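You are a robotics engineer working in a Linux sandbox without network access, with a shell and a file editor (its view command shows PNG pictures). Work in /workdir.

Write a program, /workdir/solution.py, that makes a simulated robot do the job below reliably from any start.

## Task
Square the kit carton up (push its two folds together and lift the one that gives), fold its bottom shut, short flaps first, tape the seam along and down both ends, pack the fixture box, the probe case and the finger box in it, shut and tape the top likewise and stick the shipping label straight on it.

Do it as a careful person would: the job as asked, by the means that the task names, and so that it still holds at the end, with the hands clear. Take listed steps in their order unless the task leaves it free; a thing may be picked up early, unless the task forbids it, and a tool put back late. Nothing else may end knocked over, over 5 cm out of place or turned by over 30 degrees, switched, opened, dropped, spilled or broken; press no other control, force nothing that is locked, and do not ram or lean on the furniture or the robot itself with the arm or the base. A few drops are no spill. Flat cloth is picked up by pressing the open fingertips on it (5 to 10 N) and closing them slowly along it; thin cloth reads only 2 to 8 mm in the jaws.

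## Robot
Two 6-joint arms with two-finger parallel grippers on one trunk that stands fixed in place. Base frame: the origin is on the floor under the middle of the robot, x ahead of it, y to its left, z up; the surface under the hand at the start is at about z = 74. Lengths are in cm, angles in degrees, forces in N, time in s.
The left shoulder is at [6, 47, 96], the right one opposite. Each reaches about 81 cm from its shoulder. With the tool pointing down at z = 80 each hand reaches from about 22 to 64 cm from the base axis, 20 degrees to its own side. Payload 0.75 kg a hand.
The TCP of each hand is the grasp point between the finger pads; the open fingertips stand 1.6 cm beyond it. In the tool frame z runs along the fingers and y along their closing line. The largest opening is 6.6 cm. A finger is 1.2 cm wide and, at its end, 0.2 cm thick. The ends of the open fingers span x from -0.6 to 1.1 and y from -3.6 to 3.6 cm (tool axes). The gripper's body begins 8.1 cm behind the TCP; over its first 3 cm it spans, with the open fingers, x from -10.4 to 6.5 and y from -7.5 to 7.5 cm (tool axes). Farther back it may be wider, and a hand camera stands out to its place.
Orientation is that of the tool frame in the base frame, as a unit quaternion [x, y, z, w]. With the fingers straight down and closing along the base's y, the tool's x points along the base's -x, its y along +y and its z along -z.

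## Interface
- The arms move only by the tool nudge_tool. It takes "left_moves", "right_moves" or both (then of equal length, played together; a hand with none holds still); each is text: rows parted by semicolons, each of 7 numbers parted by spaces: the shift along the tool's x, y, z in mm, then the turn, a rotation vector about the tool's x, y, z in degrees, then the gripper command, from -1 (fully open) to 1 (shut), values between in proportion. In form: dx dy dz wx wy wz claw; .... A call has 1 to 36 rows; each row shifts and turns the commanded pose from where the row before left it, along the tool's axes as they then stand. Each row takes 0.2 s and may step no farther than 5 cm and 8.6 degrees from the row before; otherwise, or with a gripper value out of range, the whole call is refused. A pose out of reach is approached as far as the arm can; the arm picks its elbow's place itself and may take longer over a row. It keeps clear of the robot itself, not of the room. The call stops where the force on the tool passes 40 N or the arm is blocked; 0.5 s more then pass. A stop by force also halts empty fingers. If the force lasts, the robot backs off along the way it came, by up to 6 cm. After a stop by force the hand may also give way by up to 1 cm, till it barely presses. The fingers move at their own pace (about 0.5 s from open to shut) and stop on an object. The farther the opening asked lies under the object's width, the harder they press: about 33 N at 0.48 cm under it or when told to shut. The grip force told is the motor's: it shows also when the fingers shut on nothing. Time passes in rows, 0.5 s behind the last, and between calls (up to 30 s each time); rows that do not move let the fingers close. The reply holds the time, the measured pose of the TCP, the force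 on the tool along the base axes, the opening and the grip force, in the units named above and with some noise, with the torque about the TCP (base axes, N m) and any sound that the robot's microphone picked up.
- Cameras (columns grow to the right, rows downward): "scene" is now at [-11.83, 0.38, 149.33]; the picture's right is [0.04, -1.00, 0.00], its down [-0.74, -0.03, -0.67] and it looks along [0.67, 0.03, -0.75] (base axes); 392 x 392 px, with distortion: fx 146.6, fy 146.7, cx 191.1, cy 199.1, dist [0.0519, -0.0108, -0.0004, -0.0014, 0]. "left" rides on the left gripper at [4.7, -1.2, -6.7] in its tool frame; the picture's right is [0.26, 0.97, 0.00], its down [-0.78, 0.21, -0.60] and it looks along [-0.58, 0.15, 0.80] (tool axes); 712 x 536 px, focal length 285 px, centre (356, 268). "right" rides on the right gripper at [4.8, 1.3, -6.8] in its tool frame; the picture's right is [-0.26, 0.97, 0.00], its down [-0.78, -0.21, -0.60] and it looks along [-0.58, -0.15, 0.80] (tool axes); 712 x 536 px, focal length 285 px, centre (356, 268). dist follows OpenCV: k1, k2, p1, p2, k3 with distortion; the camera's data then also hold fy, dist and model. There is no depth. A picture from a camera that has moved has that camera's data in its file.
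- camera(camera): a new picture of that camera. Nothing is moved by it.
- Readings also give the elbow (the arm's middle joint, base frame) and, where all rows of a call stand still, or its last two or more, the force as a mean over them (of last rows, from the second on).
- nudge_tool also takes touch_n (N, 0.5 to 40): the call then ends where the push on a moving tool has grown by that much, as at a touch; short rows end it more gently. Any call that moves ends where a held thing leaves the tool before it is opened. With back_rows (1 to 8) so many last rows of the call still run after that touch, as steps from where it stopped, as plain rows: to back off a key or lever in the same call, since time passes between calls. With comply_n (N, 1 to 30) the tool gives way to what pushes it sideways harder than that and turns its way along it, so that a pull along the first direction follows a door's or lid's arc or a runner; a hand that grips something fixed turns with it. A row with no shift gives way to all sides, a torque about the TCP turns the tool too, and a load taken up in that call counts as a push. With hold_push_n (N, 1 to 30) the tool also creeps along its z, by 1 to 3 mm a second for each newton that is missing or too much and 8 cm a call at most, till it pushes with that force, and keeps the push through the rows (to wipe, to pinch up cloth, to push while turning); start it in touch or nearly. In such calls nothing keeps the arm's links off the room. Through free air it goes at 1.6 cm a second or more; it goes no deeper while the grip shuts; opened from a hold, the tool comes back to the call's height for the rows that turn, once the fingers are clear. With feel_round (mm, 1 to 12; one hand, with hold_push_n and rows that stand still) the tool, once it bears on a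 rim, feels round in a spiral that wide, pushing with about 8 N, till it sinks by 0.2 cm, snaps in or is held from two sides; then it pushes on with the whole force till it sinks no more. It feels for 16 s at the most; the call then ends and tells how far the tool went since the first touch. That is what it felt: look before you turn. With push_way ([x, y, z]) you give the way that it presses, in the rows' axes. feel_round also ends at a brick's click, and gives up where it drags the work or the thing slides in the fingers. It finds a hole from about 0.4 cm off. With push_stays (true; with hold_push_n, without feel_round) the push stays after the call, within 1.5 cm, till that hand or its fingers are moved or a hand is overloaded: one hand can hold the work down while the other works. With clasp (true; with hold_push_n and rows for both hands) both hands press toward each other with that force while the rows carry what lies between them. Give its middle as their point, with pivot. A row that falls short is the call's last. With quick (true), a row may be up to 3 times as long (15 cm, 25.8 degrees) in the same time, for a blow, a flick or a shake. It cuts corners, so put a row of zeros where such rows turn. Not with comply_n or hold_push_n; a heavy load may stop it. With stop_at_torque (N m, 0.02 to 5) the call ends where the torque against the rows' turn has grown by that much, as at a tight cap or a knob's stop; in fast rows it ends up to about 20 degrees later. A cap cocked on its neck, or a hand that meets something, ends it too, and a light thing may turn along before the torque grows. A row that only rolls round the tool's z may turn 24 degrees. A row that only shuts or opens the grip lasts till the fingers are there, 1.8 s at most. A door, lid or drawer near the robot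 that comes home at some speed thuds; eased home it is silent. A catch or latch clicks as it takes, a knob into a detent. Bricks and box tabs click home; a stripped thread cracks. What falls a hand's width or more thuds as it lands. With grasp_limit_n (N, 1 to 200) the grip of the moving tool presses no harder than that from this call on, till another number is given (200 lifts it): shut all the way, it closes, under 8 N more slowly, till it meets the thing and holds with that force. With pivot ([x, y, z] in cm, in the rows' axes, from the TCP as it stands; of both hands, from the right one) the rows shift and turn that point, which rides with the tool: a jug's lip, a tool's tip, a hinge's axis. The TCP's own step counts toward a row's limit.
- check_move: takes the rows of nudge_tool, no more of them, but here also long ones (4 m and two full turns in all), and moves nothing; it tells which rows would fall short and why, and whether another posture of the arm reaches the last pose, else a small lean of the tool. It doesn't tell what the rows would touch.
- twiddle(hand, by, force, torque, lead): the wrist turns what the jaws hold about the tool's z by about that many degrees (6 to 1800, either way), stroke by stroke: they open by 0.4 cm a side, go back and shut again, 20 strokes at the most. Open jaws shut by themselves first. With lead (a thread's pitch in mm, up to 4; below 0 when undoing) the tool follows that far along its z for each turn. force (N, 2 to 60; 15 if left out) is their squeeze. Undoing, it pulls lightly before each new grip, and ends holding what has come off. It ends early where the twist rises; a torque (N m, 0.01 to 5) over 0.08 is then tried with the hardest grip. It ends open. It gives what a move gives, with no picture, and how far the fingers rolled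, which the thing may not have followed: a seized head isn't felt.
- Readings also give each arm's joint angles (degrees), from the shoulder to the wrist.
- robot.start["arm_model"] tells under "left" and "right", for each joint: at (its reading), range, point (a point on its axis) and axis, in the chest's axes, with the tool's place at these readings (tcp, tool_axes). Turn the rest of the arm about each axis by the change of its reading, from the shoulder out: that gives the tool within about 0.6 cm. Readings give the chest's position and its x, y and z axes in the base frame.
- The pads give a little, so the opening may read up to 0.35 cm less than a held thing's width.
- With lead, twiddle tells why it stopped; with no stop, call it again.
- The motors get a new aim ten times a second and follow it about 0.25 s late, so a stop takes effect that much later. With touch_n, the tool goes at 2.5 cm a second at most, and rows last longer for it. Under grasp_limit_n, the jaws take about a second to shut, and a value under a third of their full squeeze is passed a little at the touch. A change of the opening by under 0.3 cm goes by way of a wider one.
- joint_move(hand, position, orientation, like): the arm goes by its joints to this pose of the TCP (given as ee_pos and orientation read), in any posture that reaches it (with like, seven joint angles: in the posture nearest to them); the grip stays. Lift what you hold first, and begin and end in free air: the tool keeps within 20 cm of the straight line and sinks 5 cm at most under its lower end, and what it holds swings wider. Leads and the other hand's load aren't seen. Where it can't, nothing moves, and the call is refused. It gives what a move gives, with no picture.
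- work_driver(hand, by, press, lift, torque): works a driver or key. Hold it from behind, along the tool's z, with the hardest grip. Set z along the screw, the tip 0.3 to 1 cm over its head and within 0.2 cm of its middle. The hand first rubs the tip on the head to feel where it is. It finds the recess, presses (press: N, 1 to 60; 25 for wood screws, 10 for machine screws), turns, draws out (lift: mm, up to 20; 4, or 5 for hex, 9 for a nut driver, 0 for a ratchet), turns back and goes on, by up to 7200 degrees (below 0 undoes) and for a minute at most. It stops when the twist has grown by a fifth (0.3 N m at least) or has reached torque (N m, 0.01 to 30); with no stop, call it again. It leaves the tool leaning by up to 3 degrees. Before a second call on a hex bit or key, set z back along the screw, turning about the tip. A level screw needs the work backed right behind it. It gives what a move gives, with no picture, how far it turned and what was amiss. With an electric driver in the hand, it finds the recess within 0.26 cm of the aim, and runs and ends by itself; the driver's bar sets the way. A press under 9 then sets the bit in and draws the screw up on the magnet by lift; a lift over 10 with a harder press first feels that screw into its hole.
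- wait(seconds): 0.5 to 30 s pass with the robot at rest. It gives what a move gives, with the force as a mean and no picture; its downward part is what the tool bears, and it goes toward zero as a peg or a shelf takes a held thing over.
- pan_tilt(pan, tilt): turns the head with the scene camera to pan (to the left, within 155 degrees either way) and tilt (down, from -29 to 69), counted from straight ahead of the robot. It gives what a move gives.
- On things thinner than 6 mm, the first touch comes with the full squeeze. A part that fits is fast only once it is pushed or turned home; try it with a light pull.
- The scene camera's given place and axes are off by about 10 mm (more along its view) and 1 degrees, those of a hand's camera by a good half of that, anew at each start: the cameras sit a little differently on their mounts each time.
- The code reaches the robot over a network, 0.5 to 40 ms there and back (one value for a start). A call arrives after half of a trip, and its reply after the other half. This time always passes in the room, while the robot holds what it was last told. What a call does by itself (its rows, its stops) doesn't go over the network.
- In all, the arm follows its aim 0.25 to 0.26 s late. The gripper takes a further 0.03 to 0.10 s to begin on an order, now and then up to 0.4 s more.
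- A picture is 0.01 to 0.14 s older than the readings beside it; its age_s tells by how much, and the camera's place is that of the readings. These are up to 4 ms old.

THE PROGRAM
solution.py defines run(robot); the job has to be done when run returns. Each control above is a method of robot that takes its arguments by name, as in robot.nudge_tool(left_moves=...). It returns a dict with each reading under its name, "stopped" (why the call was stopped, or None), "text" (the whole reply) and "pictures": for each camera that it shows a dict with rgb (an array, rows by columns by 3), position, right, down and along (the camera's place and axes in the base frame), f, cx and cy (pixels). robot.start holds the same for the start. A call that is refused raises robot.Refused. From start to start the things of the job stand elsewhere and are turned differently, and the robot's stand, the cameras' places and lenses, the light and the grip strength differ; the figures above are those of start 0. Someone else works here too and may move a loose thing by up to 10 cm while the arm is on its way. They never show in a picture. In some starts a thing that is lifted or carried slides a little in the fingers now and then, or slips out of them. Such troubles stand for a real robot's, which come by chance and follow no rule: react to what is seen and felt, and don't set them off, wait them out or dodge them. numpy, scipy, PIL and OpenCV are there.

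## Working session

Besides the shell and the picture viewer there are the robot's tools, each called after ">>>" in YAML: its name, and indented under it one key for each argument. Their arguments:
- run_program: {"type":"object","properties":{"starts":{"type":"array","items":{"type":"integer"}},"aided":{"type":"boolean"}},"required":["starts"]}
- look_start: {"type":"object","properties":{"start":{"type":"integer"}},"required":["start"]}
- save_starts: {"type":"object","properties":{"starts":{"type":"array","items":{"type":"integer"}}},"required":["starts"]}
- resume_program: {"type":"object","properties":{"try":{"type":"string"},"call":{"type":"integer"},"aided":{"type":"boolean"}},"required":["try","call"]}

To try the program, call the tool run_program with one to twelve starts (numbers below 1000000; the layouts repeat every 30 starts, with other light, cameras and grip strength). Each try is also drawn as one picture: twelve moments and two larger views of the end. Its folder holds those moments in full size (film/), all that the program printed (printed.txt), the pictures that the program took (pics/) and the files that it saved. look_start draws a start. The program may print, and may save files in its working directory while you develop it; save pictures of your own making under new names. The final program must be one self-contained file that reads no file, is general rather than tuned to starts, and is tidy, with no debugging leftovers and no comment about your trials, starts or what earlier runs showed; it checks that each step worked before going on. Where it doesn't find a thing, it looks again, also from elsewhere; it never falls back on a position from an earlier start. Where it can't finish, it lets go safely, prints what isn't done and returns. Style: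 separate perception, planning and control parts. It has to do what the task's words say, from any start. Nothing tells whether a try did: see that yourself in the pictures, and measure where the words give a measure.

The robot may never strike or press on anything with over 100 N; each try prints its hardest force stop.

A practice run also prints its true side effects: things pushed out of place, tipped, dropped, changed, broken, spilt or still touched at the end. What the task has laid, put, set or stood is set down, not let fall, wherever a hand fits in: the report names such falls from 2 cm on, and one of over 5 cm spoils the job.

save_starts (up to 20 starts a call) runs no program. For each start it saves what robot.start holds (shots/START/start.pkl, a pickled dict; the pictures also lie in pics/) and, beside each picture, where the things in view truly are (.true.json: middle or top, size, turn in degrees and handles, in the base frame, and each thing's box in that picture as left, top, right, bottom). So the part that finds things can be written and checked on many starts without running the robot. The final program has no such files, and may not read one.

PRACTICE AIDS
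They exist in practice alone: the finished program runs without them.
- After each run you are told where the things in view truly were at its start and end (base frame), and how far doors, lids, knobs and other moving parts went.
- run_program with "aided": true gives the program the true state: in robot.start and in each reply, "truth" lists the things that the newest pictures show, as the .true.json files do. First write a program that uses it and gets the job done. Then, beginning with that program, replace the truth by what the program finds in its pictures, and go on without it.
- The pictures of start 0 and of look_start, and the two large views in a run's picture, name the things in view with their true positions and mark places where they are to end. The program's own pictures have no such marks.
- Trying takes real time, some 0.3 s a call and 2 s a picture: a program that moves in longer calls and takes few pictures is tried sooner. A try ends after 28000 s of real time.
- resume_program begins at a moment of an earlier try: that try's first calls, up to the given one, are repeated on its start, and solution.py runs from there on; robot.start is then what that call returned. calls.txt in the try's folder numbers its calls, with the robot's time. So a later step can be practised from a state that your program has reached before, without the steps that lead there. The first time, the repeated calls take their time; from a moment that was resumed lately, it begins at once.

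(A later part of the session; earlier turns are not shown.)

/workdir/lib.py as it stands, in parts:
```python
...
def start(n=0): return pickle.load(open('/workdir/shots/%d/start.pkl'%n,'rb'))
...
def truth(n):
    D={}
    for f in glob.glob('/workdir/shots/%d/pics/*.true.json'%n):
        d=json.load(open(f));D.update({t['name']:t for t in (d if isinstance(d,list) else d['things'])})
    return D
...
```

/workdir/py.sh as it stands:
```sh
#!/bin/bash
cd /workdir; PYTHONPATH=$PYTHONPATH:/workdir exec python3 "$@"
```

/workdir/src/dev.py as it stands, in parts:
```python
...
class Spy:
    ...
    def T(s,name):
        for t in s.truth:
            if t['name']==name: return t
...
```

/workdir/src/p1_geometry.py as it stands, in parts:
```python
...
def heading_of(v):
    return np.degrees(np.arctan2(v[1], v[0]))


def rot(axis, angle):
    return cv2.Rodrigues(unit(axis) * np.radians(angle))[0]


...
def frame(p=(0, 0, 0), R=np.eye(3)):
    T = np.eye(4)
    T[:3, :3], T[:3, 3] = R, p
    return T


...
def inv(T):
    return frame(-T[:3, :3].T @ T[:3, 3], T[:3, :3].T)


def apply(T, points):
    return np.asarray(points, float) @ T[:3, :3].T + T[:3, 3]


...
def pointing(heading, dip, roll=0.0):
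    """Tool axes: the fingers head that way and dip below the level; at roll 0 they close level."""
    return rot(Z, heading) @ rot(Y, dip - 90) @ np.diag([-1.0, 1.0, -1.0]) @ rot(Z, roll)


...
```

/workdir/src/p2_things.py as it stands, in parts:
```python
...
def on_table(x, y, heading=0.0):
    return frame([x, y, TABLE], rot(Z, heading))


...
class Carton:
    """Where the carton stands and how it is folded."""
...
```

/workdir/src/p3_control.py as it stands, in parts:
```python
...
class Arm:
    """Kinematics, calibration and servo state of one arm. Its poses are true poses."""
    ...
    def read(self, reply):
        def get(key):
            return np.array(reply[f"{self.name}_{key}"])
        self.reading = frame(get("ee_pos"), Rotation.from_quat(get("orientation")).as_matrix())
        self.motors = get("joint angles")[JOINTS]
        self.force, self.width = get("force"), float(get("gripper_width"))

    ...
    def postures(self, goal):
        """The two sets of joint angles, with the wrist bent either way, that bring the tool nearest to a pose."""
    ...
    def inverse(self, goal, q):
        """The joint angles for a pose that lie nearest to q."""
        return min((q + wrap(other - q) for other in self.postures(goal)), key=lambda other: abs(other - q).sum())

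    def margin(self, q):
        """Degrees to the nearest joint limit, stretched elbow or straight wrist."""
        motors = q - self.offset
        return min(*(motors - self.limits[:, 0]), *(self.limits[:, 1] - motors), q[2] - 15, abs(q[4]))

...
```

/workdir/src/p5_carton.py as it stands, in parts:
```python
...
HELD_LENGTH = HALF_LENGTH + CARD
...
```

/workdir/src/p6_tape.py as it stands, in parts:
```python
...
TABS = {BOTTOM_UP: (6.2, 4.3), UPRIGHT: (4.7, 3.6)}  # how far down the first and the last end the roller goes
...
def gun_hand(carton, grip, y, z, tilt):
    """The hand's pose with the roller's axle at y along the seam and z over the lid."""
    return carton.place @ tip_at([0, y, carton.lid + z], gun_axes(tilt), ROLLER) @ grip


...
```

```bash
cd /workdir && cat src/p4a_camera.py src/p4b_find.py; cat v/f6.py
```

```text
# ======================================================================================
# Perception: cameras, colours and outlines
# ======================================================================================


class Camera:
    """What is learnt about a camera: its true place on its mount and the colour that it gives the grey table."""

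    def __init__(self, picture, arm=None):
        self.arm, self.mount, self.grey = arm, np.eye(4), np.ones(3)
        view = View(picture, self)
        self.seat = inv(arm.reading) @ view.given if arm else None  # its pose in the tool frame
        table = view.unrolled(on_table(46, 0), 16, 44, 1).reshape(-1, 3)
        tint = np.log((table[:, 0] + 1) / (table[:, 2] + 1))
        self.grey = np.median(table[(tint > -0.4) & (tint < 0.16) & (table.mean(1) > 64)], axis=0)


class View:
    """A picture together with the camera that took it."""

    def __init__(self, picture, camera):
        self.camera = camera
        self.colour = ((np.asarray(picture["rgb"]) + 4.0) / camera.grey).astype(np.float32)
        self.K = np.array([[picture["f"], 0, picture["cx"]], [0, picture.get("fy", picture["f"]), picture["cy"]],
                           [0, 0, 1]])
        self.lens = np.array(picture.get("dist", np.zeros(5)), float)
        axes = np.array([picture["right"], picture["down"], picture["along"]]).T
        self.given = frame(picture["position"], Rotation.from_matrix(axes).as_matrix())
        self.motors = camera.arm and camera.arm.motors
        self.place()

    def place(self):
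        """Works out the camera's true pose from the calibration."""
        arm = self.camera.arm
        self.pose = (arm.correction(self.motors) if arm else np.eye(4)) @ self.given @ self.camera.mount

    def pixels_per_cm(self, pose):
        return self.K[0, 0] / np.linalg.norm(pose[:3, 3] - self.pose[:3, 3])

    def rays(self, pixels):
        """Unit directions, in the camera's axes."""
        flat = cv2.undistortPoints(np.asarray(pixels, float).reshape(-1, 1, 2), self.K, self.lens)[:, 0]
        rays = np.c_[flat, np.ones(len(flat))]
        return rays / np.linalg.norm(rays, axis=1, keepdims=True)

    def looks_past(self, x, rays):
        """Whether rays pass that x before they meet the table."""
        eye, rays = self.pose[:3, 3], rays @ self.pose[:3, :3].T
        return rays[:, 0] * (eye[2] - TABLE) > -rays[:, 2] * (x - eye[0])

    def project(self, points):
        """Pixels of points; those behind or far beside the camera land outside the picture."""
        local = apply(inv(self.pose), points)
        ahead = local[..., 2] > 0.4 * np.linalg.norm(local[..., :2], axis=-1)
        x, y = np.moveaxis(local[..., :2] / np.where(ahead, local[..., 2], np.inf)[..., None], -1, 0)
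        (k1, k2, p1, p2, k3), r2 = self.lens, x * x + y * y
        swell = 1 + r2 * (k1 + r2 * (k2 + r2 * k3))
        bent = np.stack([x * swell + 2 * p1 * x * y + p2 * (r2 + 2 * x * x),
                         y * swell + 2 * p2 * x * y + p1 * (r2 + 2 * y * y)], -1)
        return np.where(ahead[..., None], bent * np.diag(self.K)[:2] + self.K[:2, 2], -1000.0)

    def unrolled(self, plane, half_x, half_y, per_cm):
        """The picture as it lies on the xy plane of a pose; columns run along x and rows along y."""
        xs, ys = np.meshgrid(*[np.arange(-round(h * per_cm), round(h * per_cm) + 1) / per_cm for h in (half_x, half_y)])
        return sample(self.colour, self.project(apply(plane, np.stack([xs, ys, 0 * xs], -1))))


def sample(image, pixels):
    """An image's values at a table of pixels; zero outside."""
    return cv2.remap(image, pixels.astype(np.float32), None, cv2.INTER_LINEAR)


def paint(colour, name):
    """Where an image, balanced on the table's grey, shows a colour."""
    red, green, blue = np.moveaxis(np.log(cv2.GaussianBlur(colour, (0, 0), 0.7) + 1e-3), -1, 0)
    warm, yellow, value = red - green, green - blue, np.exp(np.maximum(np.maximum(red, green), blue))
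    amber = (warm > 0.27) & (yellow > 0.55)
    if name == "white":
        around = np.where(value < 0.5, 1, value)[::6, ::6]
        around = cv2.medianBlur((100 * around.clip(0, 2.5)).astype(np.uint8), 2 * (len(value) ** 2 // 20000) + 1) / 100
        return (value > 1.1 * cv2.resize(around, value.shape[::-1])) & (abs(warm + yellow) < 0.3)
    return {"card": (warm + yellow > 0.3) & (yellow > 0.15) & (warm > 0.08) & (warm < 0.42) & ~amber & (value > 0.15),
            "amber": amber & (warm < 0.6) & (value > 0.15),
            "red": (warm > 0.5) & (yellow < 0.35) & (value > 0.2),
            "orange": (warm > 0.34) & (yellow > 0.2) & (value > 0.2),
            "blue": (warm + yellow < -0.4) & (value > 0.2),
            "black": (value < 0.42) & (abs(warm + yellow) < 0.25)}[name]


def morph(mask, operation, size):
    return cv2.morphologyEx(mask.astype(np.uint8), operation, cv2.getStructuringElement(cv2.MORPH_ELLIPSE, (size, size)))


def outline_gaps(blocks, view, rays):
    """By how many pixels rays pass outside the outline of the blocks."""
    poses, halves = map(np.array, zip(*blocks))
    poses = inv(view.pose) @ poses
    eye = -np.einsum("nji,nj->ni", poses[:, :3, :3], poses[:, :3, 3])
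    bounding = (eye @ SIDE_A.T > halves @ abs(SIDE_A).T) != (eye @ SIDE_B.T > halves @ abs(SIDE_B).T)
    normals = np.cross((SIDE_A + SIDE_B) * halves[:, None] - eye[:, None], np.cross(SIDE_A, SIDE_B))
    normals *= np.sign((normals * (SIDE_A + SIDE_B)).sum(-1, keepdims=True)) / np.linalg.norm(normals, axis=-1, keepdims=True)
    gaps = np.einsum("nij,nej->nei", poses[:, :3, :3], normals) @ rays.T
    return view.K[0, 0] * np.where(bounding[..., None], gaps, -1).max(1).min(0)


def outline_rays(view, mask, blocks, leeway):
    """Rays to the rim of those patches of a warm colour that lie within some pixels of the blocks.

    Stretches where the robot or the picture's border cuts a patch off are left out.
    """
    grain = 2 * round(view.K[0, 0] / 100) + 1
    count, labels = cv2.connectedComponents(morph(mask, cv2.MORPH_OPEN, 3))
    rows, columns = np.nonzero(labels[::2, ::2])
    if not len(rows):
        return np.zeros((0, 3))
    chosen = slice(None, None, len(rows) // 3000 + 1)
    near = outline_gaps(blocks, view, view.rays(2 * np.c_[columns, rows][chosen])) < leeway
    owners = labels[::2, ::2][rows, columns][chosen]
    sizes, shares = np.bincount(labels.ravel()), np.bincount(owners, near, count) / (np.bincount(owners, None, count) + 0.5)
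    patch = morph(((shares > 0.6) & (sizes > 0.03 * sizes[shares > 0.6].sum()))[labels], cv2.MORPH_CLOSE, grain)
    rims = cv2.findContours(patch, cv2.RETR_EXTERNAL, cv2.CHAIN_APPROX_NONE)[0]
    hidden = np.pad(morph(paint(view.colour, "black"), cv2.MORPH_OPEN, grain)[1:-1, 1:-1], 1, constant_values=1)
    hidden = morph(hidden, cv2.MORPH_DILATE, grain + 4)
    points = np.array([p for rim in rims for p in rim[::grain // 2 + 1, 0] if not hidden[p[1], p[0]]])
    if len(points) < 8:
        return np.zeros((0, 3))
    soft = cv2.GaussianBlur(patch.astype(np.float32), (0, 0), 2)
    outward = -np.stack([cv2.Sobel(soft, -1, *way)[points[:, 1], points[:, 0]] for way in ((1, 0), (0, 1))], -1)
    outward /= np.linalg.norm(outward, axis=1, keepdims=True) + 1e-9
    steps = np.arange(-2.5, 3.01, 0.5)
    warmth = sample(view.colour[..., 0] - view.colour[..., 2], points[:, None] + steps[:, None] * outward[:, None])
    fall = np.maximum(warmth[:, :-1] - warmth[:, 1:], 1e-6) ** 2
    return view.rays(points + outward * (fall @ (steps[1:] - 0.25) / fall.sum(1))[:, None])


def fit(gaps, spreads, first=None, scales=(20, 8, 3, 1)):
    """The numbers, near zero by their spreads, that close the gaps (in pixels); gaps that won't close are ignored."""
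    numbers, spreads = np.zeros(len(spreads)) if first is None else first, np.asarray(spreads, float)
    for scale in scales:
        def errors(x):
            gap = gaps(x) / scale
            return np.r_[0.3 * np.sign(gap) * np.sqrt(np.log1p(gap * gap)), x / spreads]
        numbers = least_squares(errors, numbers, x_scale=spreads, ftol=2e-3, max_nfev=15).x
    return numbers


def likeness(view, thing, poses, blur):
    """How well the picture shows the thing in each of the poses: 0 for not at all, up to 1."""
    def pixels(points):
        return view.project(np.einsum("nij,kj->nki", poses[:, :3, :3], points) + poses[:, None, :3, 3])
    tint = np.ones(len(poses))
    for colour, spots in thing.spots.items():
        mask = cv2.GaussianBlur(paint(view.colour, colour).astype(np.float32), (0, 0), blur)
        shares = np.concatenate([sample(mask, part).mean(1) for part in np.array_split(pixels(spots), len(poses) // 30000 + 1)])
        tint *= np.minimum(1, shares / 0.5)
    likely = np.argsort(-tint)[:12000]
    scores, poses = np.zeros(len(poses)), poses[likely]
    eye = np.einsum("nji,nj->ni", poses[:, :3, :3], view.pose[:3, 3] - poses[:, :3, 3])
    facing = (np.einsum("nek,efk->nef", eye[:, None] - thing.edges[:, 0], thing.edges[:, 2:]) > 0).any(-1)
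    first, last = pixels(thing.edges[:, 0])[:, :, None], pixels(thing.edges[:, 1])[:, :, None]
    length = np.linalg.norm(last - first, axis=-1, keepdims=True) + 1e-6
    points = first + np.linspace(0, 1, 6)[:, None] * (last - first)
    across = blur * (last - first) @ [[0, 1], [-1, 0]] / length
    image = np.log(cv2.GaussianBlur(view.colour, (0, 0), 0.6 * blur) + 0.25)
    inner, outer = (sample(image, (points + side * across).reshape(len(poses), -1, 2)) for side in (-1, 1))
    change = (inner - outer) * (inner * outer != 0)
    change = np.linalg.norm(change.reshape(len(poses), -1, 3, 2, 3).mean(3), axis=-1)
    weights = facing * np.linalg.norm(thing.edges[:, 1] - thing.edges[:, 0], axis=1)
    scores[likely] = tint[likely] * ((change / (change + 0.12)).mean(2) * weights).sum(1) / weights.sum(1)
    return scores


def search(view, thing, guess, spans, allowed=None):
    """The pose that fits best within the spans (a shift and a turn) of the guess, in its axes, and its likeness."""
    spans, step = np.array(spans, float), min(0.7, max(spans[:3]) / 6)
    sizes = np.repeat([1, 110 / thing.size[0]], 3)
    for _ in range(4):
        counts = np.ceil(spans / (step * sizes))
        grid = np.stack(np.meshgrid(*[np.linspace(-s, s, int(2 * n + 1)) for s, n in zip(spans, counts)]), -1).reshape(-1, 6)
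        poses = np.tile(guess, (len(grid), 1, 1))
        poses[:, :3, 3] += grid[:, :3] @ guess[:3, :3].T
        poses[:, :3, :3] = guess[:3, :3] @ Rotation.from_rotvec(grid[:, 3:], degrees=True).as_matrix()
        poses = poses if allowed is None else poses[allowed(poses[:, :3, 3])]
        scores = likeness(view, thing, poses, max(1.0, 0.6 * step * view.pixels_per_cm(guess)))
        guess, spans, step = poses[scores.argmax()], np.minimum(spans, 2 * step * sizes), step / 2.2
    return guess, scores.max()


# ======================================================================================
# Perception: finding and checking the things
# ======================================================================================

CARTON_SPREADS = [5, 5, 8, 2] + [5] * 8
BACKDROP = 63.0  # behind this x stands the leaflet, whose pictures have the colour of card
SEEN = 0.4  # the likeness from which a thing counts as found


def find_flat_carton(view):
    """The flat carton, roughly, or None."""
    card = morph(paint(view.unrolled(on_table(50, 0), 30, 50, 2), "card"), cv2.MORPH_OPEN, 13)
    for rim in cv2.findContours(card, cv2.RETR_EXTERNAL, cv2.CHAIN_APPROX_SIMPLE)[0]:
        corners = cv2.boxPoints(cv2.minAreaRect(rim)) / 2 + [20, -50]
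        across, along = sorted(np.diff(corners[:3], axis=0), key=np.linalg.norm)
        lengths = np.linalg.norm([across, along], axis=1)
        if abs(lengths - [2 * (LONG_HINGE + FLAP), 2 * (HALF_LENGTH + HALF_WIDTH)]).max() < 4:
            return Carton(on_table(*corners.mean(0), wrap(heading_of(along) - 90, 180)))
    return None


def fit_outline(views, model, spreads, leeway):
    """Fits numbers from which a model gives the carton, within a leeway in cm.

    Gives that carton and, for each view that shows enough of it, the share of its outline that fits.
    """
    def gaps(x):
        blocks = model(x).blocks()
        return [outline_gaps(blocks, view, rim) for view, rim in zip(views, rims)]
    numbers = np.zeros(len(spreads))
    for near, scales in ((leeway, (30, 10, 3)), (1, (2, 1))):
        carton = model(numbers)
        masks = [paint(view.colour, "card") | paint(view.colour, "amber") & (carton.bottom[0] > 45) for view in views]
        rims = [outline_rays(view, mask, carton.blocks(), near * view.pixels_per_cm(carton.place))
                for view, mask in zip(views, masks)]
        numbers = fit(lambda x: np.concatenate(gaps(x)), spreads, numbers, scales)
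    counted = [gap[(gap < 2.5) | ~view.looks_past(BACKDROP, rim)] for view, rim, gap in zip(views, rims, gaps(numbers))]
    return model(numbers), [np.mean(abs(gap) < 2.5) for gap in counted if len(gap) > 25] or [0.0]


def calibrate(views, flat):
    """Finds the joints' offsets, the arms' lean and the cameras' mounts with which all views agree on the flat carton."""
    def model(x):
        for camera, own in zip(cameras, x[3:].reshape(-1, 14)):
            camera.mount = twist(own[:6])
            if camera.arm:
                foot = frame(camera.arm.shoulder)
                camera.arm.offset, camera.arm.lean = own[6:12], foot @ twist([0, 0, 0, *own[12:], 0]) @ inv(foot)
        for view in views:
            view.place()
        return flat.changed(np.r_[x[:3], np.zeros(9)])
    cameras, spreads = list(dict.fromkeys(view.camera for view in views)), [3, 3, 3]
    for camera in cameras:
        spreads += [0.4, 0.4, 1, 0.5, 0.5, 0.5] + [3] * 6 + [0.4] * 2 if camera.arm else [1, 1, 2] + [1] * 11
    return fit_outline(views, model, spreads, 6)


def fit_carton(views, guesses, leeway=6):
    """The carton that, starting from one of the guesses, fits the views best, and the share of its outline that fits."""
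    fits = [fit_outline(views, guess.changed, CARTON_SPREADS, leeway) for guess in guesses]
    return max(((carton, np.mean(shares)) for carton, shares in fits), key=lambda found: found[1])


def find_thing(view, thing, middle, span, allowed=None):
    """A thing that lies level, within a span (x, y) of a point: its pose, with x away from the robot, and its likeness."""
    pose, score = search(view, thing, frame(middle), [*span, 0, 0, 0, thing.period / 2], allowed)
    return frame(pose[:3, 3], rot(Z, wrap(heading_of(pose[:3, 0]), thing.period))), score


def agree(thing, A, B, within):
    """Whether two level poses of a thing are much the same."""
    turn = wrap(heading_of(A[:3, 0]) - heading_of(B[:3, 0]), thing.period)
    return np.linalg.norm(A[:3, 3] - B[:3, 3]) < within and abs(turn) < 8 * within


def tape_shows(views, carton):
    """The shares of the right end, the seam and the left end on which tape is seen."""
    end, lid, shares = HALF_LENGTH + CARD, carton.lid, []
    for first, last, normal in (((-end, lid - 1), (-end, lid - 3), -Y), ((1 - end, lid), (end - 1, lid), Z),
                                ((end, lid - 1), (end, lid - 3), Y)):
        points = apply(carton.place, [[[x, y, z] for x in (-1, 1, -5.5, 5.5)] for y, z in np.linspace(first, last, 12)])
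        taped = np.zeros((12, 2), bool)
        for view in views:
            if (view.pose[:3, 3] - points[0, 0]) @ carton.place[:3, :3] @ normal > 0:
                colour = sample(cv2.GaussianBlur(view.colour, (0, 0), 1), view.project(points)) + 0.02
                warmth = np.log(colour[..., 0] / colour[..., 2])
                taped |= warmth[:, :2] > np.maximum(warmth[:, 2:].max(1, keepdims=True), 0.45) + 0.12
        shares.append(taped.mean())
    return shares


class Sight:
    """The robot's cameras."""

    def __init__(self, motion):
        self.motion = motion
        self.cameras = {name: Camera(picture, motion.arms.get(name)) for name, picture in motion.robot.start["pictures"].items()}

    def view(self, name):
        return View(self.motion.picture(name), self.cameras[name])

    def viewpoint(self, arm, target, R, distance):
        """The tool pose with axes R from which the hand's camera sees the target clear of the fingers."""
        seat = self.cameras[arm.name].seat
        return arm.raised(tip_at(target, R, apply(seat, distance * unit([0, -0.3, 1]))), TABLE)


from lib import *
import itertools
from multiprocessing import Pool
st=start(0);A=Arm('right',st)
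def marg(P):
    best=-99,0,0
    for q in A.postures(P[0]):
        m=[]
        for i,p in enumerate(P): q=A.inverse(p,q);m.append((A.margin(q),i,q))
        m=min(m,key=lambda x:x[0])
        if m[0]>best[0]: best=m
    return best
def path(c,g,t1,t2):
    f,l=TABS[c.turns];e=HELD_LENGTH+1.2
    K=[(-e-2,-f,t1),(-e+1,-f,t1),(-e,2,t1),(-e+2,1.2,(t1+100)/2),(-6,1.2,105),(0,1.2,95),(6,1.2,90),(e-2,1.2,85),(e+2,1.5,55),(e+1,-1,t2+10),(e+1,-1,t2),(e-1,-l,t2),(e,-l,50)]
    return [gun_hand(c,g,*k) for k in K]
def best(a):
    turns,dip,t1,t2=a;g=frame(GUN_HOLD,pointing(0,dip));o=[]
    for x,y,h in itertools.product((37,40,43,46),(-17,-14,-11,-8),(-10,0,10,20,30,40)):
        m=marg(path(Carton(on_table(x,y,h),turns,88),g,t1,t2));o.append((round(m[0]),(x,y,h),m[1],np.round(m[2]).astype(int).tolist()))
    o.sort(key=lambda r:-r[0]);return a,o[0],[r[:2] for r in o[1:4]]
for r in Pool(2).map(best,[(u,d,*t) for u in (1,3) for d in (90,75,60,105) for t in ((85,34),(145,34),(85,10),(145,10))]): print(*r)
```

```bash
cd /workdir
cat > v/f7.py <<'E'
from lib import *
import itertools
from multiprocessing import Pool
st=start(0);A=Arm('right',st)
def marg(P):
    best=-99,0,0
    for q in A.postures(P[0]):
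        m=[]
        for i,p in enumerate(P): q=A.inverse(p,q);m.append((A.margin(q),i,q))
        m=min(m,key=lambda x:x[0])
        if m[0]>best[0]: best=m
    return best
def path(c,g,t1,t2):
    f,l=TABS[c.turns];e=HELD_LENGTH+1.2
    K=[(-e-2,-f,t1),(-e+1,-f,t1),(-e,2,t1),(-e+2,1.2,(t1+100)/2),(-6,1.2,100),(0,1.2,97),(6,1.2,94),(e-2,1.2,88),(e+2,1.5,70),(e+1,-1,t2+10),(e+1,-1,t2),(e-1,-l,t2),(e,-l,60),(e+1.5,4,70)]
    return [gun_hand(c,g,*k) for k in K]
def best(a):
    turns,(dip,roll,hx),t1,t2=a;g=frame([hx,-1.65,0],pointing(0,dip,roll));o=[]
    for x,y,h in itertools.product((37,40,43),(-14,-11,-8),(20,30,40,50,60)):
        m=marg(path(Carton(on_table(x,y,h),turns,88),g,t1,t2));o.append((round(m[0]),(x,y,h),m[1],np.round(m[2]).astype(int).tolist()))
    o.sort(key=lambda r:-r[0]);return a,o[0],[r[:2] for r in o[1:5]]
for r in Pool(2).map(best,[(u,d,*t) for u in (1,3) for d in ((58,0,-4),(45,0,-6.5),(45,180,-4.6),(35,0,-8)) for t in ((105,32),)]): print(*r)
E
export OMP_NUM_THREADS=1; time ./py.sh v/f7.py; cat lib.py | head -60; ls runs | tail -8
```

```text
(1, (58, 0, -4), 105, 32) (-55, (43, -8, 40), 12, [80, 26, 75, -64, 57, 230]) [(-56, (43, -8, 50)), (-57, (40, -8, 40)), (-58, (43, -11, 40)), (-59, (37, -8, 40))]
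(1, (45, 0, -6.5), 105, 32) (-37, (43, -8, 40), 12, [81, 35, 48, -49, 76, 212]) [(-37, (43, -8, 50)), (-39, (40, -8, 40)), (-40, (40, -8, 50)), (-40, (43, -11, 30))]
(1, (45, 180, -4.6), 105, 32) (44, (37, -14, 60), 0, [8, 26, 70, 46, 69, -57]) [(42, (37, -11, 60)), (41, (40, -14, 50)), (40, (37, -14, 50)), (40, (43, -14, 50))]
(1, (35, 0, -8), 105, 32) (-23, (43, -8, 40), 7, [60, 22, 46, -13, 79, 198]) [(-27, (40, -8, 40)), (-27, (43, -8, 50)), (-29, (43, -11, 40)), (-30, (40, -8, 50))]
(3, (58, 0, -4), 105, 32) (13, (43, -14, 60), 7, [48, -5, 118, 46, 13, 127]) [(11, (43, -11, 60)), (10, (37, -14, 30)), (10, (40, -14, 60)), (-4, (37, -14, 20))]
(3, (45, 0, -6.5), 105, 32) (-48, (43, -8, 40), 12, [81, 36, 63, -52, 67, 223]) [(-49, (43, -11, 30)), (-49, (43, -8, 50)), (-50, (43, -8, 30)), (-51, (40, -8, 40))]
(3, (45, 180, -4.6), 105, 32) (32, (40, -8, 60), 7, [59, 3, 101, -1, 32, -1]) [(31, (37, -8, 60)), (31, (40, -14, 50)), (31, (40, -11, 60)), (31, (43, -14, 50))]
(3, (35, 0, -8), 105, 32) (-36, (43, -8, 40), 12, [81, 45, 40, -43, 84, 211]) [(-38, (43, -8, 50)), (-39, (40, -8, 40)), (-39, (43, -11, 30)), (-39, (43, -8, 30))]
import glob,pickle,json,time,sys
for f in sorted(glob.glob('/workdir/src/p[0-9]*.py')): exec(compile(open(f).read(),f,'exec'),globals())
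np.set_printoptions(precision=2,suppress=True,linewidth=200)
DQ0=dict(right=[-1.67,0.03,-0.07,3.68,1.2,0.72],left=[0,0.89,-1.31,-0.74,2.22,-0.14])
CAM0=dict(right=[0.08,0.02,-0.12,0.2,0.53,0.62],left=[-0.39,0.36,-1.55,-0.11,0.26,0.12])
def start(n=0): return pickle.load(open('/workdir/shots/%d/start.pkl'%n,'rb'))
def last(): 
    import os;return max(glob.glob('/workdir/runs/*/'),key=os.path.getmtime).rstrip('/')
def views(run,st=None,cal=None):
    """cal: {name:(offset,mount)}"""
    st=st or start(0);A={h:Arm(h,st) for h in HANDS};o=[]
    C={n:Camera(st['pictures'][n],A.get(n)) for n in ('scene',)+HANDS}
    if cal is None: cal={h:(DQ0[h],twist(CAM0[h])) for h in HANDS}
    for n,(dq,mt,*ln) in cal.items():
        C[n].mount=mt
        if n in A: A[n].offset=np.array(dq);A[n].lean=ln[0] if ln else np.eye(4)
    for p in pickle.load(open(run+'/pics.pkl','rb')):
        a=A.get(p['cam'])
        if a: a.motors=p['motors'][p['cam']]
        v=View(p['pic'],C[p['cam']]);v.info=p;v.rgb=np.asarray(p['pic']['rgb']);v.T={t['name']:t for t in p['truth']};o.append(v)
    return o
def data(n,cal={}):
    r='/workdir/runs/057_start%d'%n;return views(r,pickle.load(open(r+'/start.pkl','rb')),cal)
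def grid(im,hx,hy,k):
    im=im[::-1].copy()
    for x in range(-int(hx),int(hx)+1):
        c=int(round((x+hx)*k));im[::4,c]=(0,255,255) if x%5==0 else (0,110,110)
        if x%5==0: cv2.putText(im,str(x),(c+2,12),0,.45,(255,255,0),1)
    for y in range(-int(hy),int(hy)+1):
        r=int(round((hy-y)*k));im[r,::4]=(0,255,255) if y%5==0 else (0,110,110)
        if y%5==0: cv2.putText(im,str(y),(2,r-2),0,.45,(255,255,0),1)
    return im
def save(im,name='a'): cv2.imwrite('/workdir/v/%s.png'%name,np.ascontiguousarray(im[...,::-1]))
def gamma(im,g=.7): return (255*(im/255.)**g).astype(np.uint8)
def u8(c): return np.clip(140*np.maximum(c,0)**.8,0,255).astype(np.uint8)
def truth(n):
    D={}
    for f in glob.glob('/workdir/shots/%d/pics/*.true.json'%n):
        d=json.load(open(f));D.update({t['name']:t for t in (d if isinstance(d,list) else d['things'])})
    return D
def draw(v,blocks=(),rays=None,k=1.,tag='',crop=None,size=None,gaps=None):
    """picture with blocks and rays; crop=(centre point, half px)"""
    im=u8(v.colour);o=np.zeros(2)
    if crop is not None:
        c=v.project(crop[0]);h=crop[1];k=size/2/h;o=c-h
        im=cv2.warpAffine(im,np.array([[k,0,-k*o[0]+(k-1)/2],[0,k,-k*o[1]+(k-1)/2]]),(size,size),flags=cv2.INTER_LINEAR)
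    else: im=cv2.resize(im,None,fx=k,fy=k,interpolation=cv2.INTER_AREA if k<1 else cv2.INTER_LINEAR)
    px=lambda p:((p-o+.5)*k-.5)
    for T,h in blocks:
        for a,b in zip(SIDE_A,SIDE_B):
            P=v.project(apply(T,((a+b)+np.linspace(-1,1,8)[:,None]*np.cross(a,b))*h));P=P[P[:,0]!=-1000]
            if len(P)>1: cv2.polylines(im,[np.clip(px(P)*16,-1e6,1e6).astype(np.int32)],False,(0,230,0),1,cv2.LINE_AA,4)
    if rays is not None and len(rays):
        for i,p in enumerate(px(v.project(apply(v.pose,rays*20)))):
            cv2.circle(im,tuple(int(t) for t in p.round()),1,(255,0,0) if gaps is None or abs(gaps[i])>1.5 else (0,80,255),-1)
    if v.camera.arm and v.pose[2,1]>0: im=im[::-1,::-1].copy()
    cv2.putText(im,str(tag),(3,14),0,.5,(255,255,0),1);return im
def sheet(ims,cols,name='a'):
    h,w=max(i.shape[0] for i in ims),max(i.shape[1] for i in ims)
    ims=[cv2.copyMakeBorder(i,0,h-i.shape[0],0,w-i.shape[1],0) for i in ims];ims+=[0*ims[0]]*(-len(ims)%cols)
057_start24
057_start26
058_start1
059_start1
060_start1
061_start1
062_start1
063_start1
real	0m1.034s
user	0m1.329s
sys	0m0.106s
```

```bash
cd /workdir && cat > v/f8.py <<'E'
exec(open('v/f7.py').read().split('def best')[0])
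for d in (45,50,55,60):
  for tt in ((105,32),(125,25)):
    for turns in (1,3):
        g=frame([-5.2,-1.65,0],pointing(0,d,180))
        print(d,tt,turns,' | '.join('%s '%((x,y),)+' '.join('%3d'%marg(path(Carton(on_table(x,y,h),turns,88),g,*tt))[0] for h in (17,30,40,50)) for x,y in ((40,-9),(43,-6),(38,-6),(43,-10))))
E
export OMP_NUM_THREADS=1; ./py.sh v/f8.py; cat dry.py
```

```text
45 (105, 32) 1 (40, -9)  -3  -3  -3  29 | (43, -6)  -3  -3  -3  20 | (38, -6)  -3  -3  -3  17 | (43, -10)  -3  -3  -3  32
45 (105, 32) 3 (40, -9)  -4  -3  -3  25 | (43, -6)  -4  -4  -3  18 | (38, -6)  -4  -4  -3  16 | (43, -10)  -4  -3   7  28
45 (125, 25) 1 (40, -9)  -3  -3  -3  23 | (43, -6)  -3  -3  -3  -3 | (38, -6)  -3  -3  -3   4 | (43, -10)  -3  -3  -3   5
45 (125, 25) 3 (40, -9)  -7  -6  -6  18 | (43, -6)  -7  -6  -6  10 | (38, -6)  -7  -6  -6   8 | (43, -10)  -7  -6  -4  18
50 (105, 32) 1 (40, -9)  -3  -3  -3  33 | (43, -6)  -3  -3  -3  25 | (38, -6)  -3  -3  -3  24 | (43, -10)  -3  -3  12  36
50 (105, 32) 3 (40, -9)  -4  -4   9  24 | (43, -6)  -4  -4  -3  22 | (38, -6)  -4  -4  -4  20 | (43, -10)  -4  -4  14  26
50 (125, 25) 1 (40, -9)  -3  -3  -3  27 | (43, -6)  -3  -3  -3  20 | (38, -6)  -3  -3  -3  17 | (43, -10)  -3  -3  -3  24
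50 (125, 25) 3 (40, -9)  -7  -7  -4  21 | (43, -6)  -7  -7  -7  15 | (38, -6)  -7  -7  -7  13 | (43, -10)  -7  -7   4  21
55 (105, 32) 1 (40, -9)  -3  -3  17  31 | (43, -6)  -3  -3  -3  30 | (38, -6)  -3  -3  -3  28 | (43, -10)  -3  -3  22  33
55 (105, 32) 3 (40, -9)  -5  -4  15  16 | (43, -6)  -5  -5  -3  18 | (38, -6)  -5  -5  -3  16 | (43, -10)  -5  -4  17  18
55 (125, 25) 1 (40, -9)  -3  -3   7  31 | (43, -6)  -3  -3  -3  24 | (38, -6)  -3  -3  -3  23 | (43, -10)  -3  -3  15  28
55 (125, 25) 3 (40, -9)  -7  -7   6  16 | (43, -6)  -7  -7  -5  18 | (38, -6)  -7  -7  -7  16 | (43, -10)  -7  -7  11  18
60 (105, 32) 1 (40, -9)  -3  -3  22  23 | (43, -6)  -3  -3   5  25 | (38, -6)  -3  -3  -3  23 | (43, -10)  -3  -3  24  25
60 (105, 32) 3 (40, -9)  -5  -3   7   8 | (43, -6)  -6  -5   9  10 | (38, -6)  -6  -5   7   8 | (43, -10)  -5  -3   9  11
60 (125, 25) 1 (40, -9)  -3  -3  17  23 | (43, -6)  -3  -3  -3  25 | (38, -6)  -3  -3  -3  23 | (43, -10)  -3  -3  20  25
60 (125, 25) 3 (40, -9)  -8  -8   7   8 | (43, -6)  -8  -8  -1  10 | (38, -6)  -8  -8  -5   8 | (43, -10)  -8  -8   9  11
# dry run of the job with an ideal robot and ideal sight: dry.py layouts [first step, last step]
from lib import *
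import traceback,collections
src=open('/workdir/src/dev.py').read();exec(src[src.index('def hand_points'):src.index('def audit')])
import lib;G=lib.__dict__
def sdist(P,blocks):
    d=np.full(len(P),99.)
    for T,h in blocks:
        q=abs(apply(inv(T),P))-h;d=np.minimum(d,np.linalg.norm(np.maximum(q,0),axis=1)+np.minimum(q.max(1),0))
    return d
def dense(a,q,w):
    P,r=arm_points(a,q,w);T=a.chain(q)[0]
    E=np.array([[x,y,z] for x in (-3,3) for y in np.linspace(-7.5,7.5,9) for z in (-8,-11)]+[[x,y,z] for x in (-10.4,-8,-6) for y in (-2.2,0,2.2) for z in (-9,-11,-13.5)])
    return np.r_[P,apply(T,E)],np.r_[r,np.zeros(len(E))]
GUNS=pickle.load(open('/tmp/guns.pkl','rb'));GUNS[29]=frame([52,-38,76.9],rot(Z,10));GUNS[7][0,3]=64
FREE={'travel','raise_gun','return_gun','grasp_gun','peel_label','survey','let_go'}
def dry(n,lo=0,hi=99):
    st=start(n);T=truth(n);worst=collections.defaultdict(lambda:(99,));poses={'tape gun':GUNS[n]}
    for th in (PROBE_CASE,FINGER_BOX,FIXTURE_BOX,LABEL):
        t=T.get(th.name) or truth(0)[th.name];poses[th.name]=frame([*t['centre'][:2],th.height],rot(Z,wrap(t['yaw']+(90 if th is LABEL else 0),180)))
    obst={th.name:[(poses[th.name],th.size/2)] for th in (PROBE_CASE,FINGER_BOX,FIXTURE_BOX)}
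    obst['tape gun']=[(GUNS[n]@frame([3.6,.9,0]),(5,5,2.9)),(GUNS[n]@frame([-9,-1.65,0]),(6.3,1,1.5))]
    obst['feeder']=[(poses['shipping label']@frame([2.6,0,-3.8]),(6,5.5,3.6))];obst['leaflet']=[(frame([max(64.6,T['kit carton']['centre'][0]+20,(71 if n==1 else 0)),-3,74],rot(Y,12))@frame([3,0,14]),(3,28,14))]
    S=dict(step='',held=0,rows={h:[] for h in HANDS})
    class Fake:
        Refused=RuntimeError;start=st
        def __getattr__(s,name):
            def f(**k):
                r=dict(st,text='heard: snap',stopped=None);m=job.m;fn=[f.name for f in traceback.extract_stack()]
                fn=[x for x in fn if x not in('f','call','move','go','play','grip','settle','jump','<lambda>')];key=S['step']+' '+'/'.join(fn[-2:] if fn[-1]=='travel' else fn[-1:])
                R={h:S['rows'][h] or [a.goal_angles] for h,a in m.arms.items()};moving=[h for h in HANDS if S['rows'][h]];S['rows']={h:[] for h in HANDS}
                def note(kind,v,*x):
                    if v<worst[key,kind][0]: worst[key,kind]=(v,*x)
                for i in range(max(map(len,R.values())) if lo<=int(S['step'] or 0)<=hi else 0):
                    Q={h:R[h][min(i,len(R[h])-1)] for h in HANDS};PT={h:dense(a,Q[h],(1-a.claw)*3.3) for h,a in m.arms.items()}
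                    for h in moving:
                        a=m.arms[h];P,rad=PT[h];note(h[0]+' margin',a.margin(Q[h])/2,Q[h].round().astype(int))
                        def near(nm,B): d=sdist(P,B)-rad;j=d.argmin();note(h[0]+nm,d[j],'part',apply(inv(a.chain(Q[h])[0]),P[j]).round(),'at',P[j].round())
                        if fn[-1] in FREE and job.carton and fn[-2]!='lock_square': near(' carton',job.carton.blocks())
                        for nm,B in obst.items():
                            if not(nm=='tape gun' and 'gun' in fn[-1] or nm=='tape gun' and a.load[0] or 'pack_box' in fn and nm==S.get('box') or nm=='feeder' and fn[-1]=='peel_label'): near(' '+nm,B)
                    (P,r1),(Q2,r2)=PT.values();D=np.linalg.norm(P[:,None]-Q2,axis=2)-r1[:,None]-r2;j=np.unravel_index(D.argmin(),D.shape);note('arms',D[j],apply(inv(m.left.chain(Q['left'])[0]),P[j[0]]).round(),apply(inv(m.right.chain(Q['right'])[0]),Q2[j[1]]).round(),P[j[0]].round())
                for h,a in m.arms.items():
                    q=a.goal_angles;T=a.forward(q);w=(1-a.claw)*3.3
                    if w==0: w=2.2 if 'seal' in fn else S['held']
                    r[h+'_ee_pos']=T[:3,3];r[h+'_orientation']=Rotation.from_matrix(T[:3,:3]).as_quat();r[h+'_joint angles']=np.insert(q,2,0);r[h+'_gripper_width']=w
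                return r
            return f
    def row(a,goal,push):
        a.goal,a.goal_angles,a.push=goal,a.inverse(goal,a.goal_angles),push;S['rows'][a.name].append(a.goal_angles);return ''
    Arm.row=row;Sight.view=lambda s,n:None
    def ft(v,th,mid,span,allowed=None):
        S['held']=th.size[1];S['box']=th.name
        if th is LABEL and mid[2]>83: return job.carton.place@frame([LABEL_OFFSET,0,job.carton.lid],rot(Z,-90)),1
        return poses[th.name],1
    G.update(find_thing=ft,fit_carton=lambda V,g,l=6:(g[0],1),search=lambda v,t,g,*a:(g,1),tape_shows=lambda *a:[1],**FAKES)
    job=Job(Fake());t=T['kit carton'];job.carton=Carton(on_table(*t['centre'][:2],t['yaw']+90)@frame(-HALF_WIDTH*Y))
    for a in job.m.arms.values(): job.m.jump(a,HOME)
    for k,(name,step) in list(enumerate(job.steps()))[1:hi+1]:
        S['step']=str(k)
        try: step()
        except Failure as e: print(n,k,'FAIL',e)
        if name.startswith('pack'): obst.pop(name[9:])
        if 'short' in name: job.carton=replace(job.carton,place=shifted(job.carton.place,[1.2,.8,0])@frame(R=rot(Z,1)))
    return {k:v for k,v in worst.items() if v[0]<1.5}
FAKES={}
if __name__=='__main__':
    from multiprocessing import Pool
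    N=eval(sys.argv[1]);ar=[int(x) for x in sys.argv[2:]];O=collections.defaultdict(list)
    for n,w in zip(N,Pool(2).starmap(dry,[(n,*ar) for n in N])):
        for k,v in w.items(): O[k].append((round(v[0],1),n,*v[1:]))
    for k in sorted(O,key=lambda k:(int(k[0].split()[0]) if k[0][0]!=' ' else 0,k)):
        v=sorted(O[k],key=lambda x:x[0]);print(*k,'|',' '.join('%s:%s'%(x[1],x[0]) for x in v[:6]),'(%d)'%len(v),*v[0][2:])
```

```bash
cd /workdir && ls /tmp/guns.pkl && cp /tmp/guns.pkl v/guns.pkl; cat > v/f9.py <<'E'
exec(open('v/f7.py').read().split('def best')[0])
GUNS=pickle.load(open('/tmp/guns.pkl','rb'));GUNS[29]=frame([52,-38,76.9],rot(Z,10));GUNS[7][0,3]=64
g=frame([-4.8,-1.65,0],pointing(0,50,180))
for n in range(30):
    G=GUNS[n];T=truth(n);f=T['finger box'];fb=inv(G)@frame(f['centre'],rot(Z,f['yaw']))
    C=apply(fb,[[x,y,0] for x in np.linspace(-4,4,9) for y in np.linspace(-2.5,2.5,6)])
    near=np.linalg.norm(np.maximum(abs(C[:,:2]-[-18.5,-1.65])-[2,2.2],0),axis=1).min()
    print(n,G[:2,3].round(),'%.0f'%heading_of(G[:3,0]),'radial %.0f'%heading_of((G@g)[:3,3]-A.shoulder),min(A.postures(G@g),key=lambda q:abs(q[3])).round(),'box',fb[:2,3].round(),'gap to camera %.1f'%near)
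E
./py.sh v/f9.py
```

```text
/tmp/guns.pkl
0 [ 52. -42.] 26 radial 1 [  -9.   28.  130.  -63.  -24. -147.] box [-9. 18.] gap to camera 15.1
1 [ 62. -39.] 0 radial 7 [  9.  35. 111.  45.  -8. 142.] box [-26.   7.] gap to camera 5.2
2 [ 51. -38.] 33 radial 6 [  -4.   28.  129.  -66.  -25. -146.] box [-13.  17.] gap to camera 13.3
3 [ 57. -41.] 7 radial 5 [   4.   30.  122.  -11.  -13. -172.] box [-20.  10.] gap to camera 4.8
4 [ 54. -39.] 34 radial 5 [  -5.   31.  122.  -78.  -24. -135.] box [-11.  15.] gap to camera 11.3
5 [ 51. -37.] -1 radial 12 [ 18.  26. 134.  35. -22. 162.] box [-11.   6.] gap to camera 3.0
6 [ 58. -43.] 17 radial 1 [  -5.   32.  119.  -60.  -16. -139.] box [-21.   7.] gap to camera 2.8
7 [ 64. -38.] 13 radial 6 [   4.   38.  105.  -67.   -6. -120.] box [-24.  13.] gap to camera 8.6
8 [ 55. -43.] 5 radial 3 [   2.   28.  128.   -6.  -16. -176.] box [-19.  11.] gap to camera 5.4
9 [ 54. -33.] 19 radial 14 [  12.   29.  126.  -17.  -15. -169.] box [-20.  10.] gap to camera 4.9
10 [ 51. -39.] 12 radial 7 [   5.   26.  135.  -13.  -21. -173.] box [-17.  14.] gap to camera 9.0
11 [ 52. -32.] -6 radial 19 [ 29.  28. 127.  66. -24. 144.] box [-17.  -4.] gap to camera 0.0
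12 [ 48. -45.] 19 radial -1 [ -11.   24.  139.  -45.  -27. -162.] box [-7.  5.] gap to camera 6.0
13 [ 51. -44.] 35 radial -1 [ -15.   29.  126.  -84.  -30. -139.] box [ 4. 12.] gap to camera 18.4
14 [ 48. -37.] 9 radial 12 [ 13.  24. 140.   6. -24. 177.] box [-20.   8.] gap to camera 2.9
15 [ 58. -38.] 6 radial 8 [  9.  32. 119.  11. -11. 172.] box [-22.   8.] gap to camera 2.5
16 [ 54. -38.] -9 radial 11 [ 19.  29. 127.  56. -21. 148.] box [-25.   2.] gap to camera 0.8
17 [ 49. -40.] 32 radial 4 [  -8.   26.  134.  -65.  -27. -151.] box [-4.  9.] gap to camera 11.1
18 [ 50. -44.] 2 radial 2 [  2.  24. 139.   0. -23. 180.] box [-10.  13.] gap to camera 9.6
19 [ 50. -43.] -5 radial 4 [  8.  24. 139.  22. -24. 171.] box [-9. 12.] gap to camera 8.9
20 [ 51. -34.] 28 radial 13 [   6.   27.  130.  -42.  -21. -157.] box [-16.  13.] gap to camera 8.0
21 [ 47. -37.] 8 radial 12 [ 15.  23. 142.   9. -25. 176.] box [-12.   6.] gap to camera 2.3
22 [ 49. -39.] -2 radial 10 [ 15.  24. 139.  27. -25. 168.] box [-12.   4.] gap to camera 3.1
23 [ 59. -32.] 12 radial 14 [ 15.  33. 115.  12.  -9. 170.] box [-26.   0.] gap to camera 2.6
24 [ 54. -33.] 14 radial 15 [ 15.  29. 126.   2. -15. 179.] box [-22.   8.] gap to camera 3.5
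25 [ 43. -34.] 18 radial 17 [  16.   21.  149.   -2.  -30. -179.] box [-16.  10.] gap to camera 4.9
26 [ 59. -35.] 8 radial 11 [ 12.  33. 117.  13. -10. 170.] box [-26.   9.] gap to camera 5.3
27 [ 54. -37.] 14 radial 10 [   8.   28.  128.  -14.  -16. -172.] box [-25.   5.] gap to camera 3.0
28 [ 60. -38.] 3 radial 9 [ 11.  33. 116.  30. -10. 156.] box [-23.   0.] gap to camera 0.0
29 [ 52. -38.] 10 radial 9 [   8.   26.  133.   -3.  -19. -178.] box [-20.   8.] gap to camera 3.4
```

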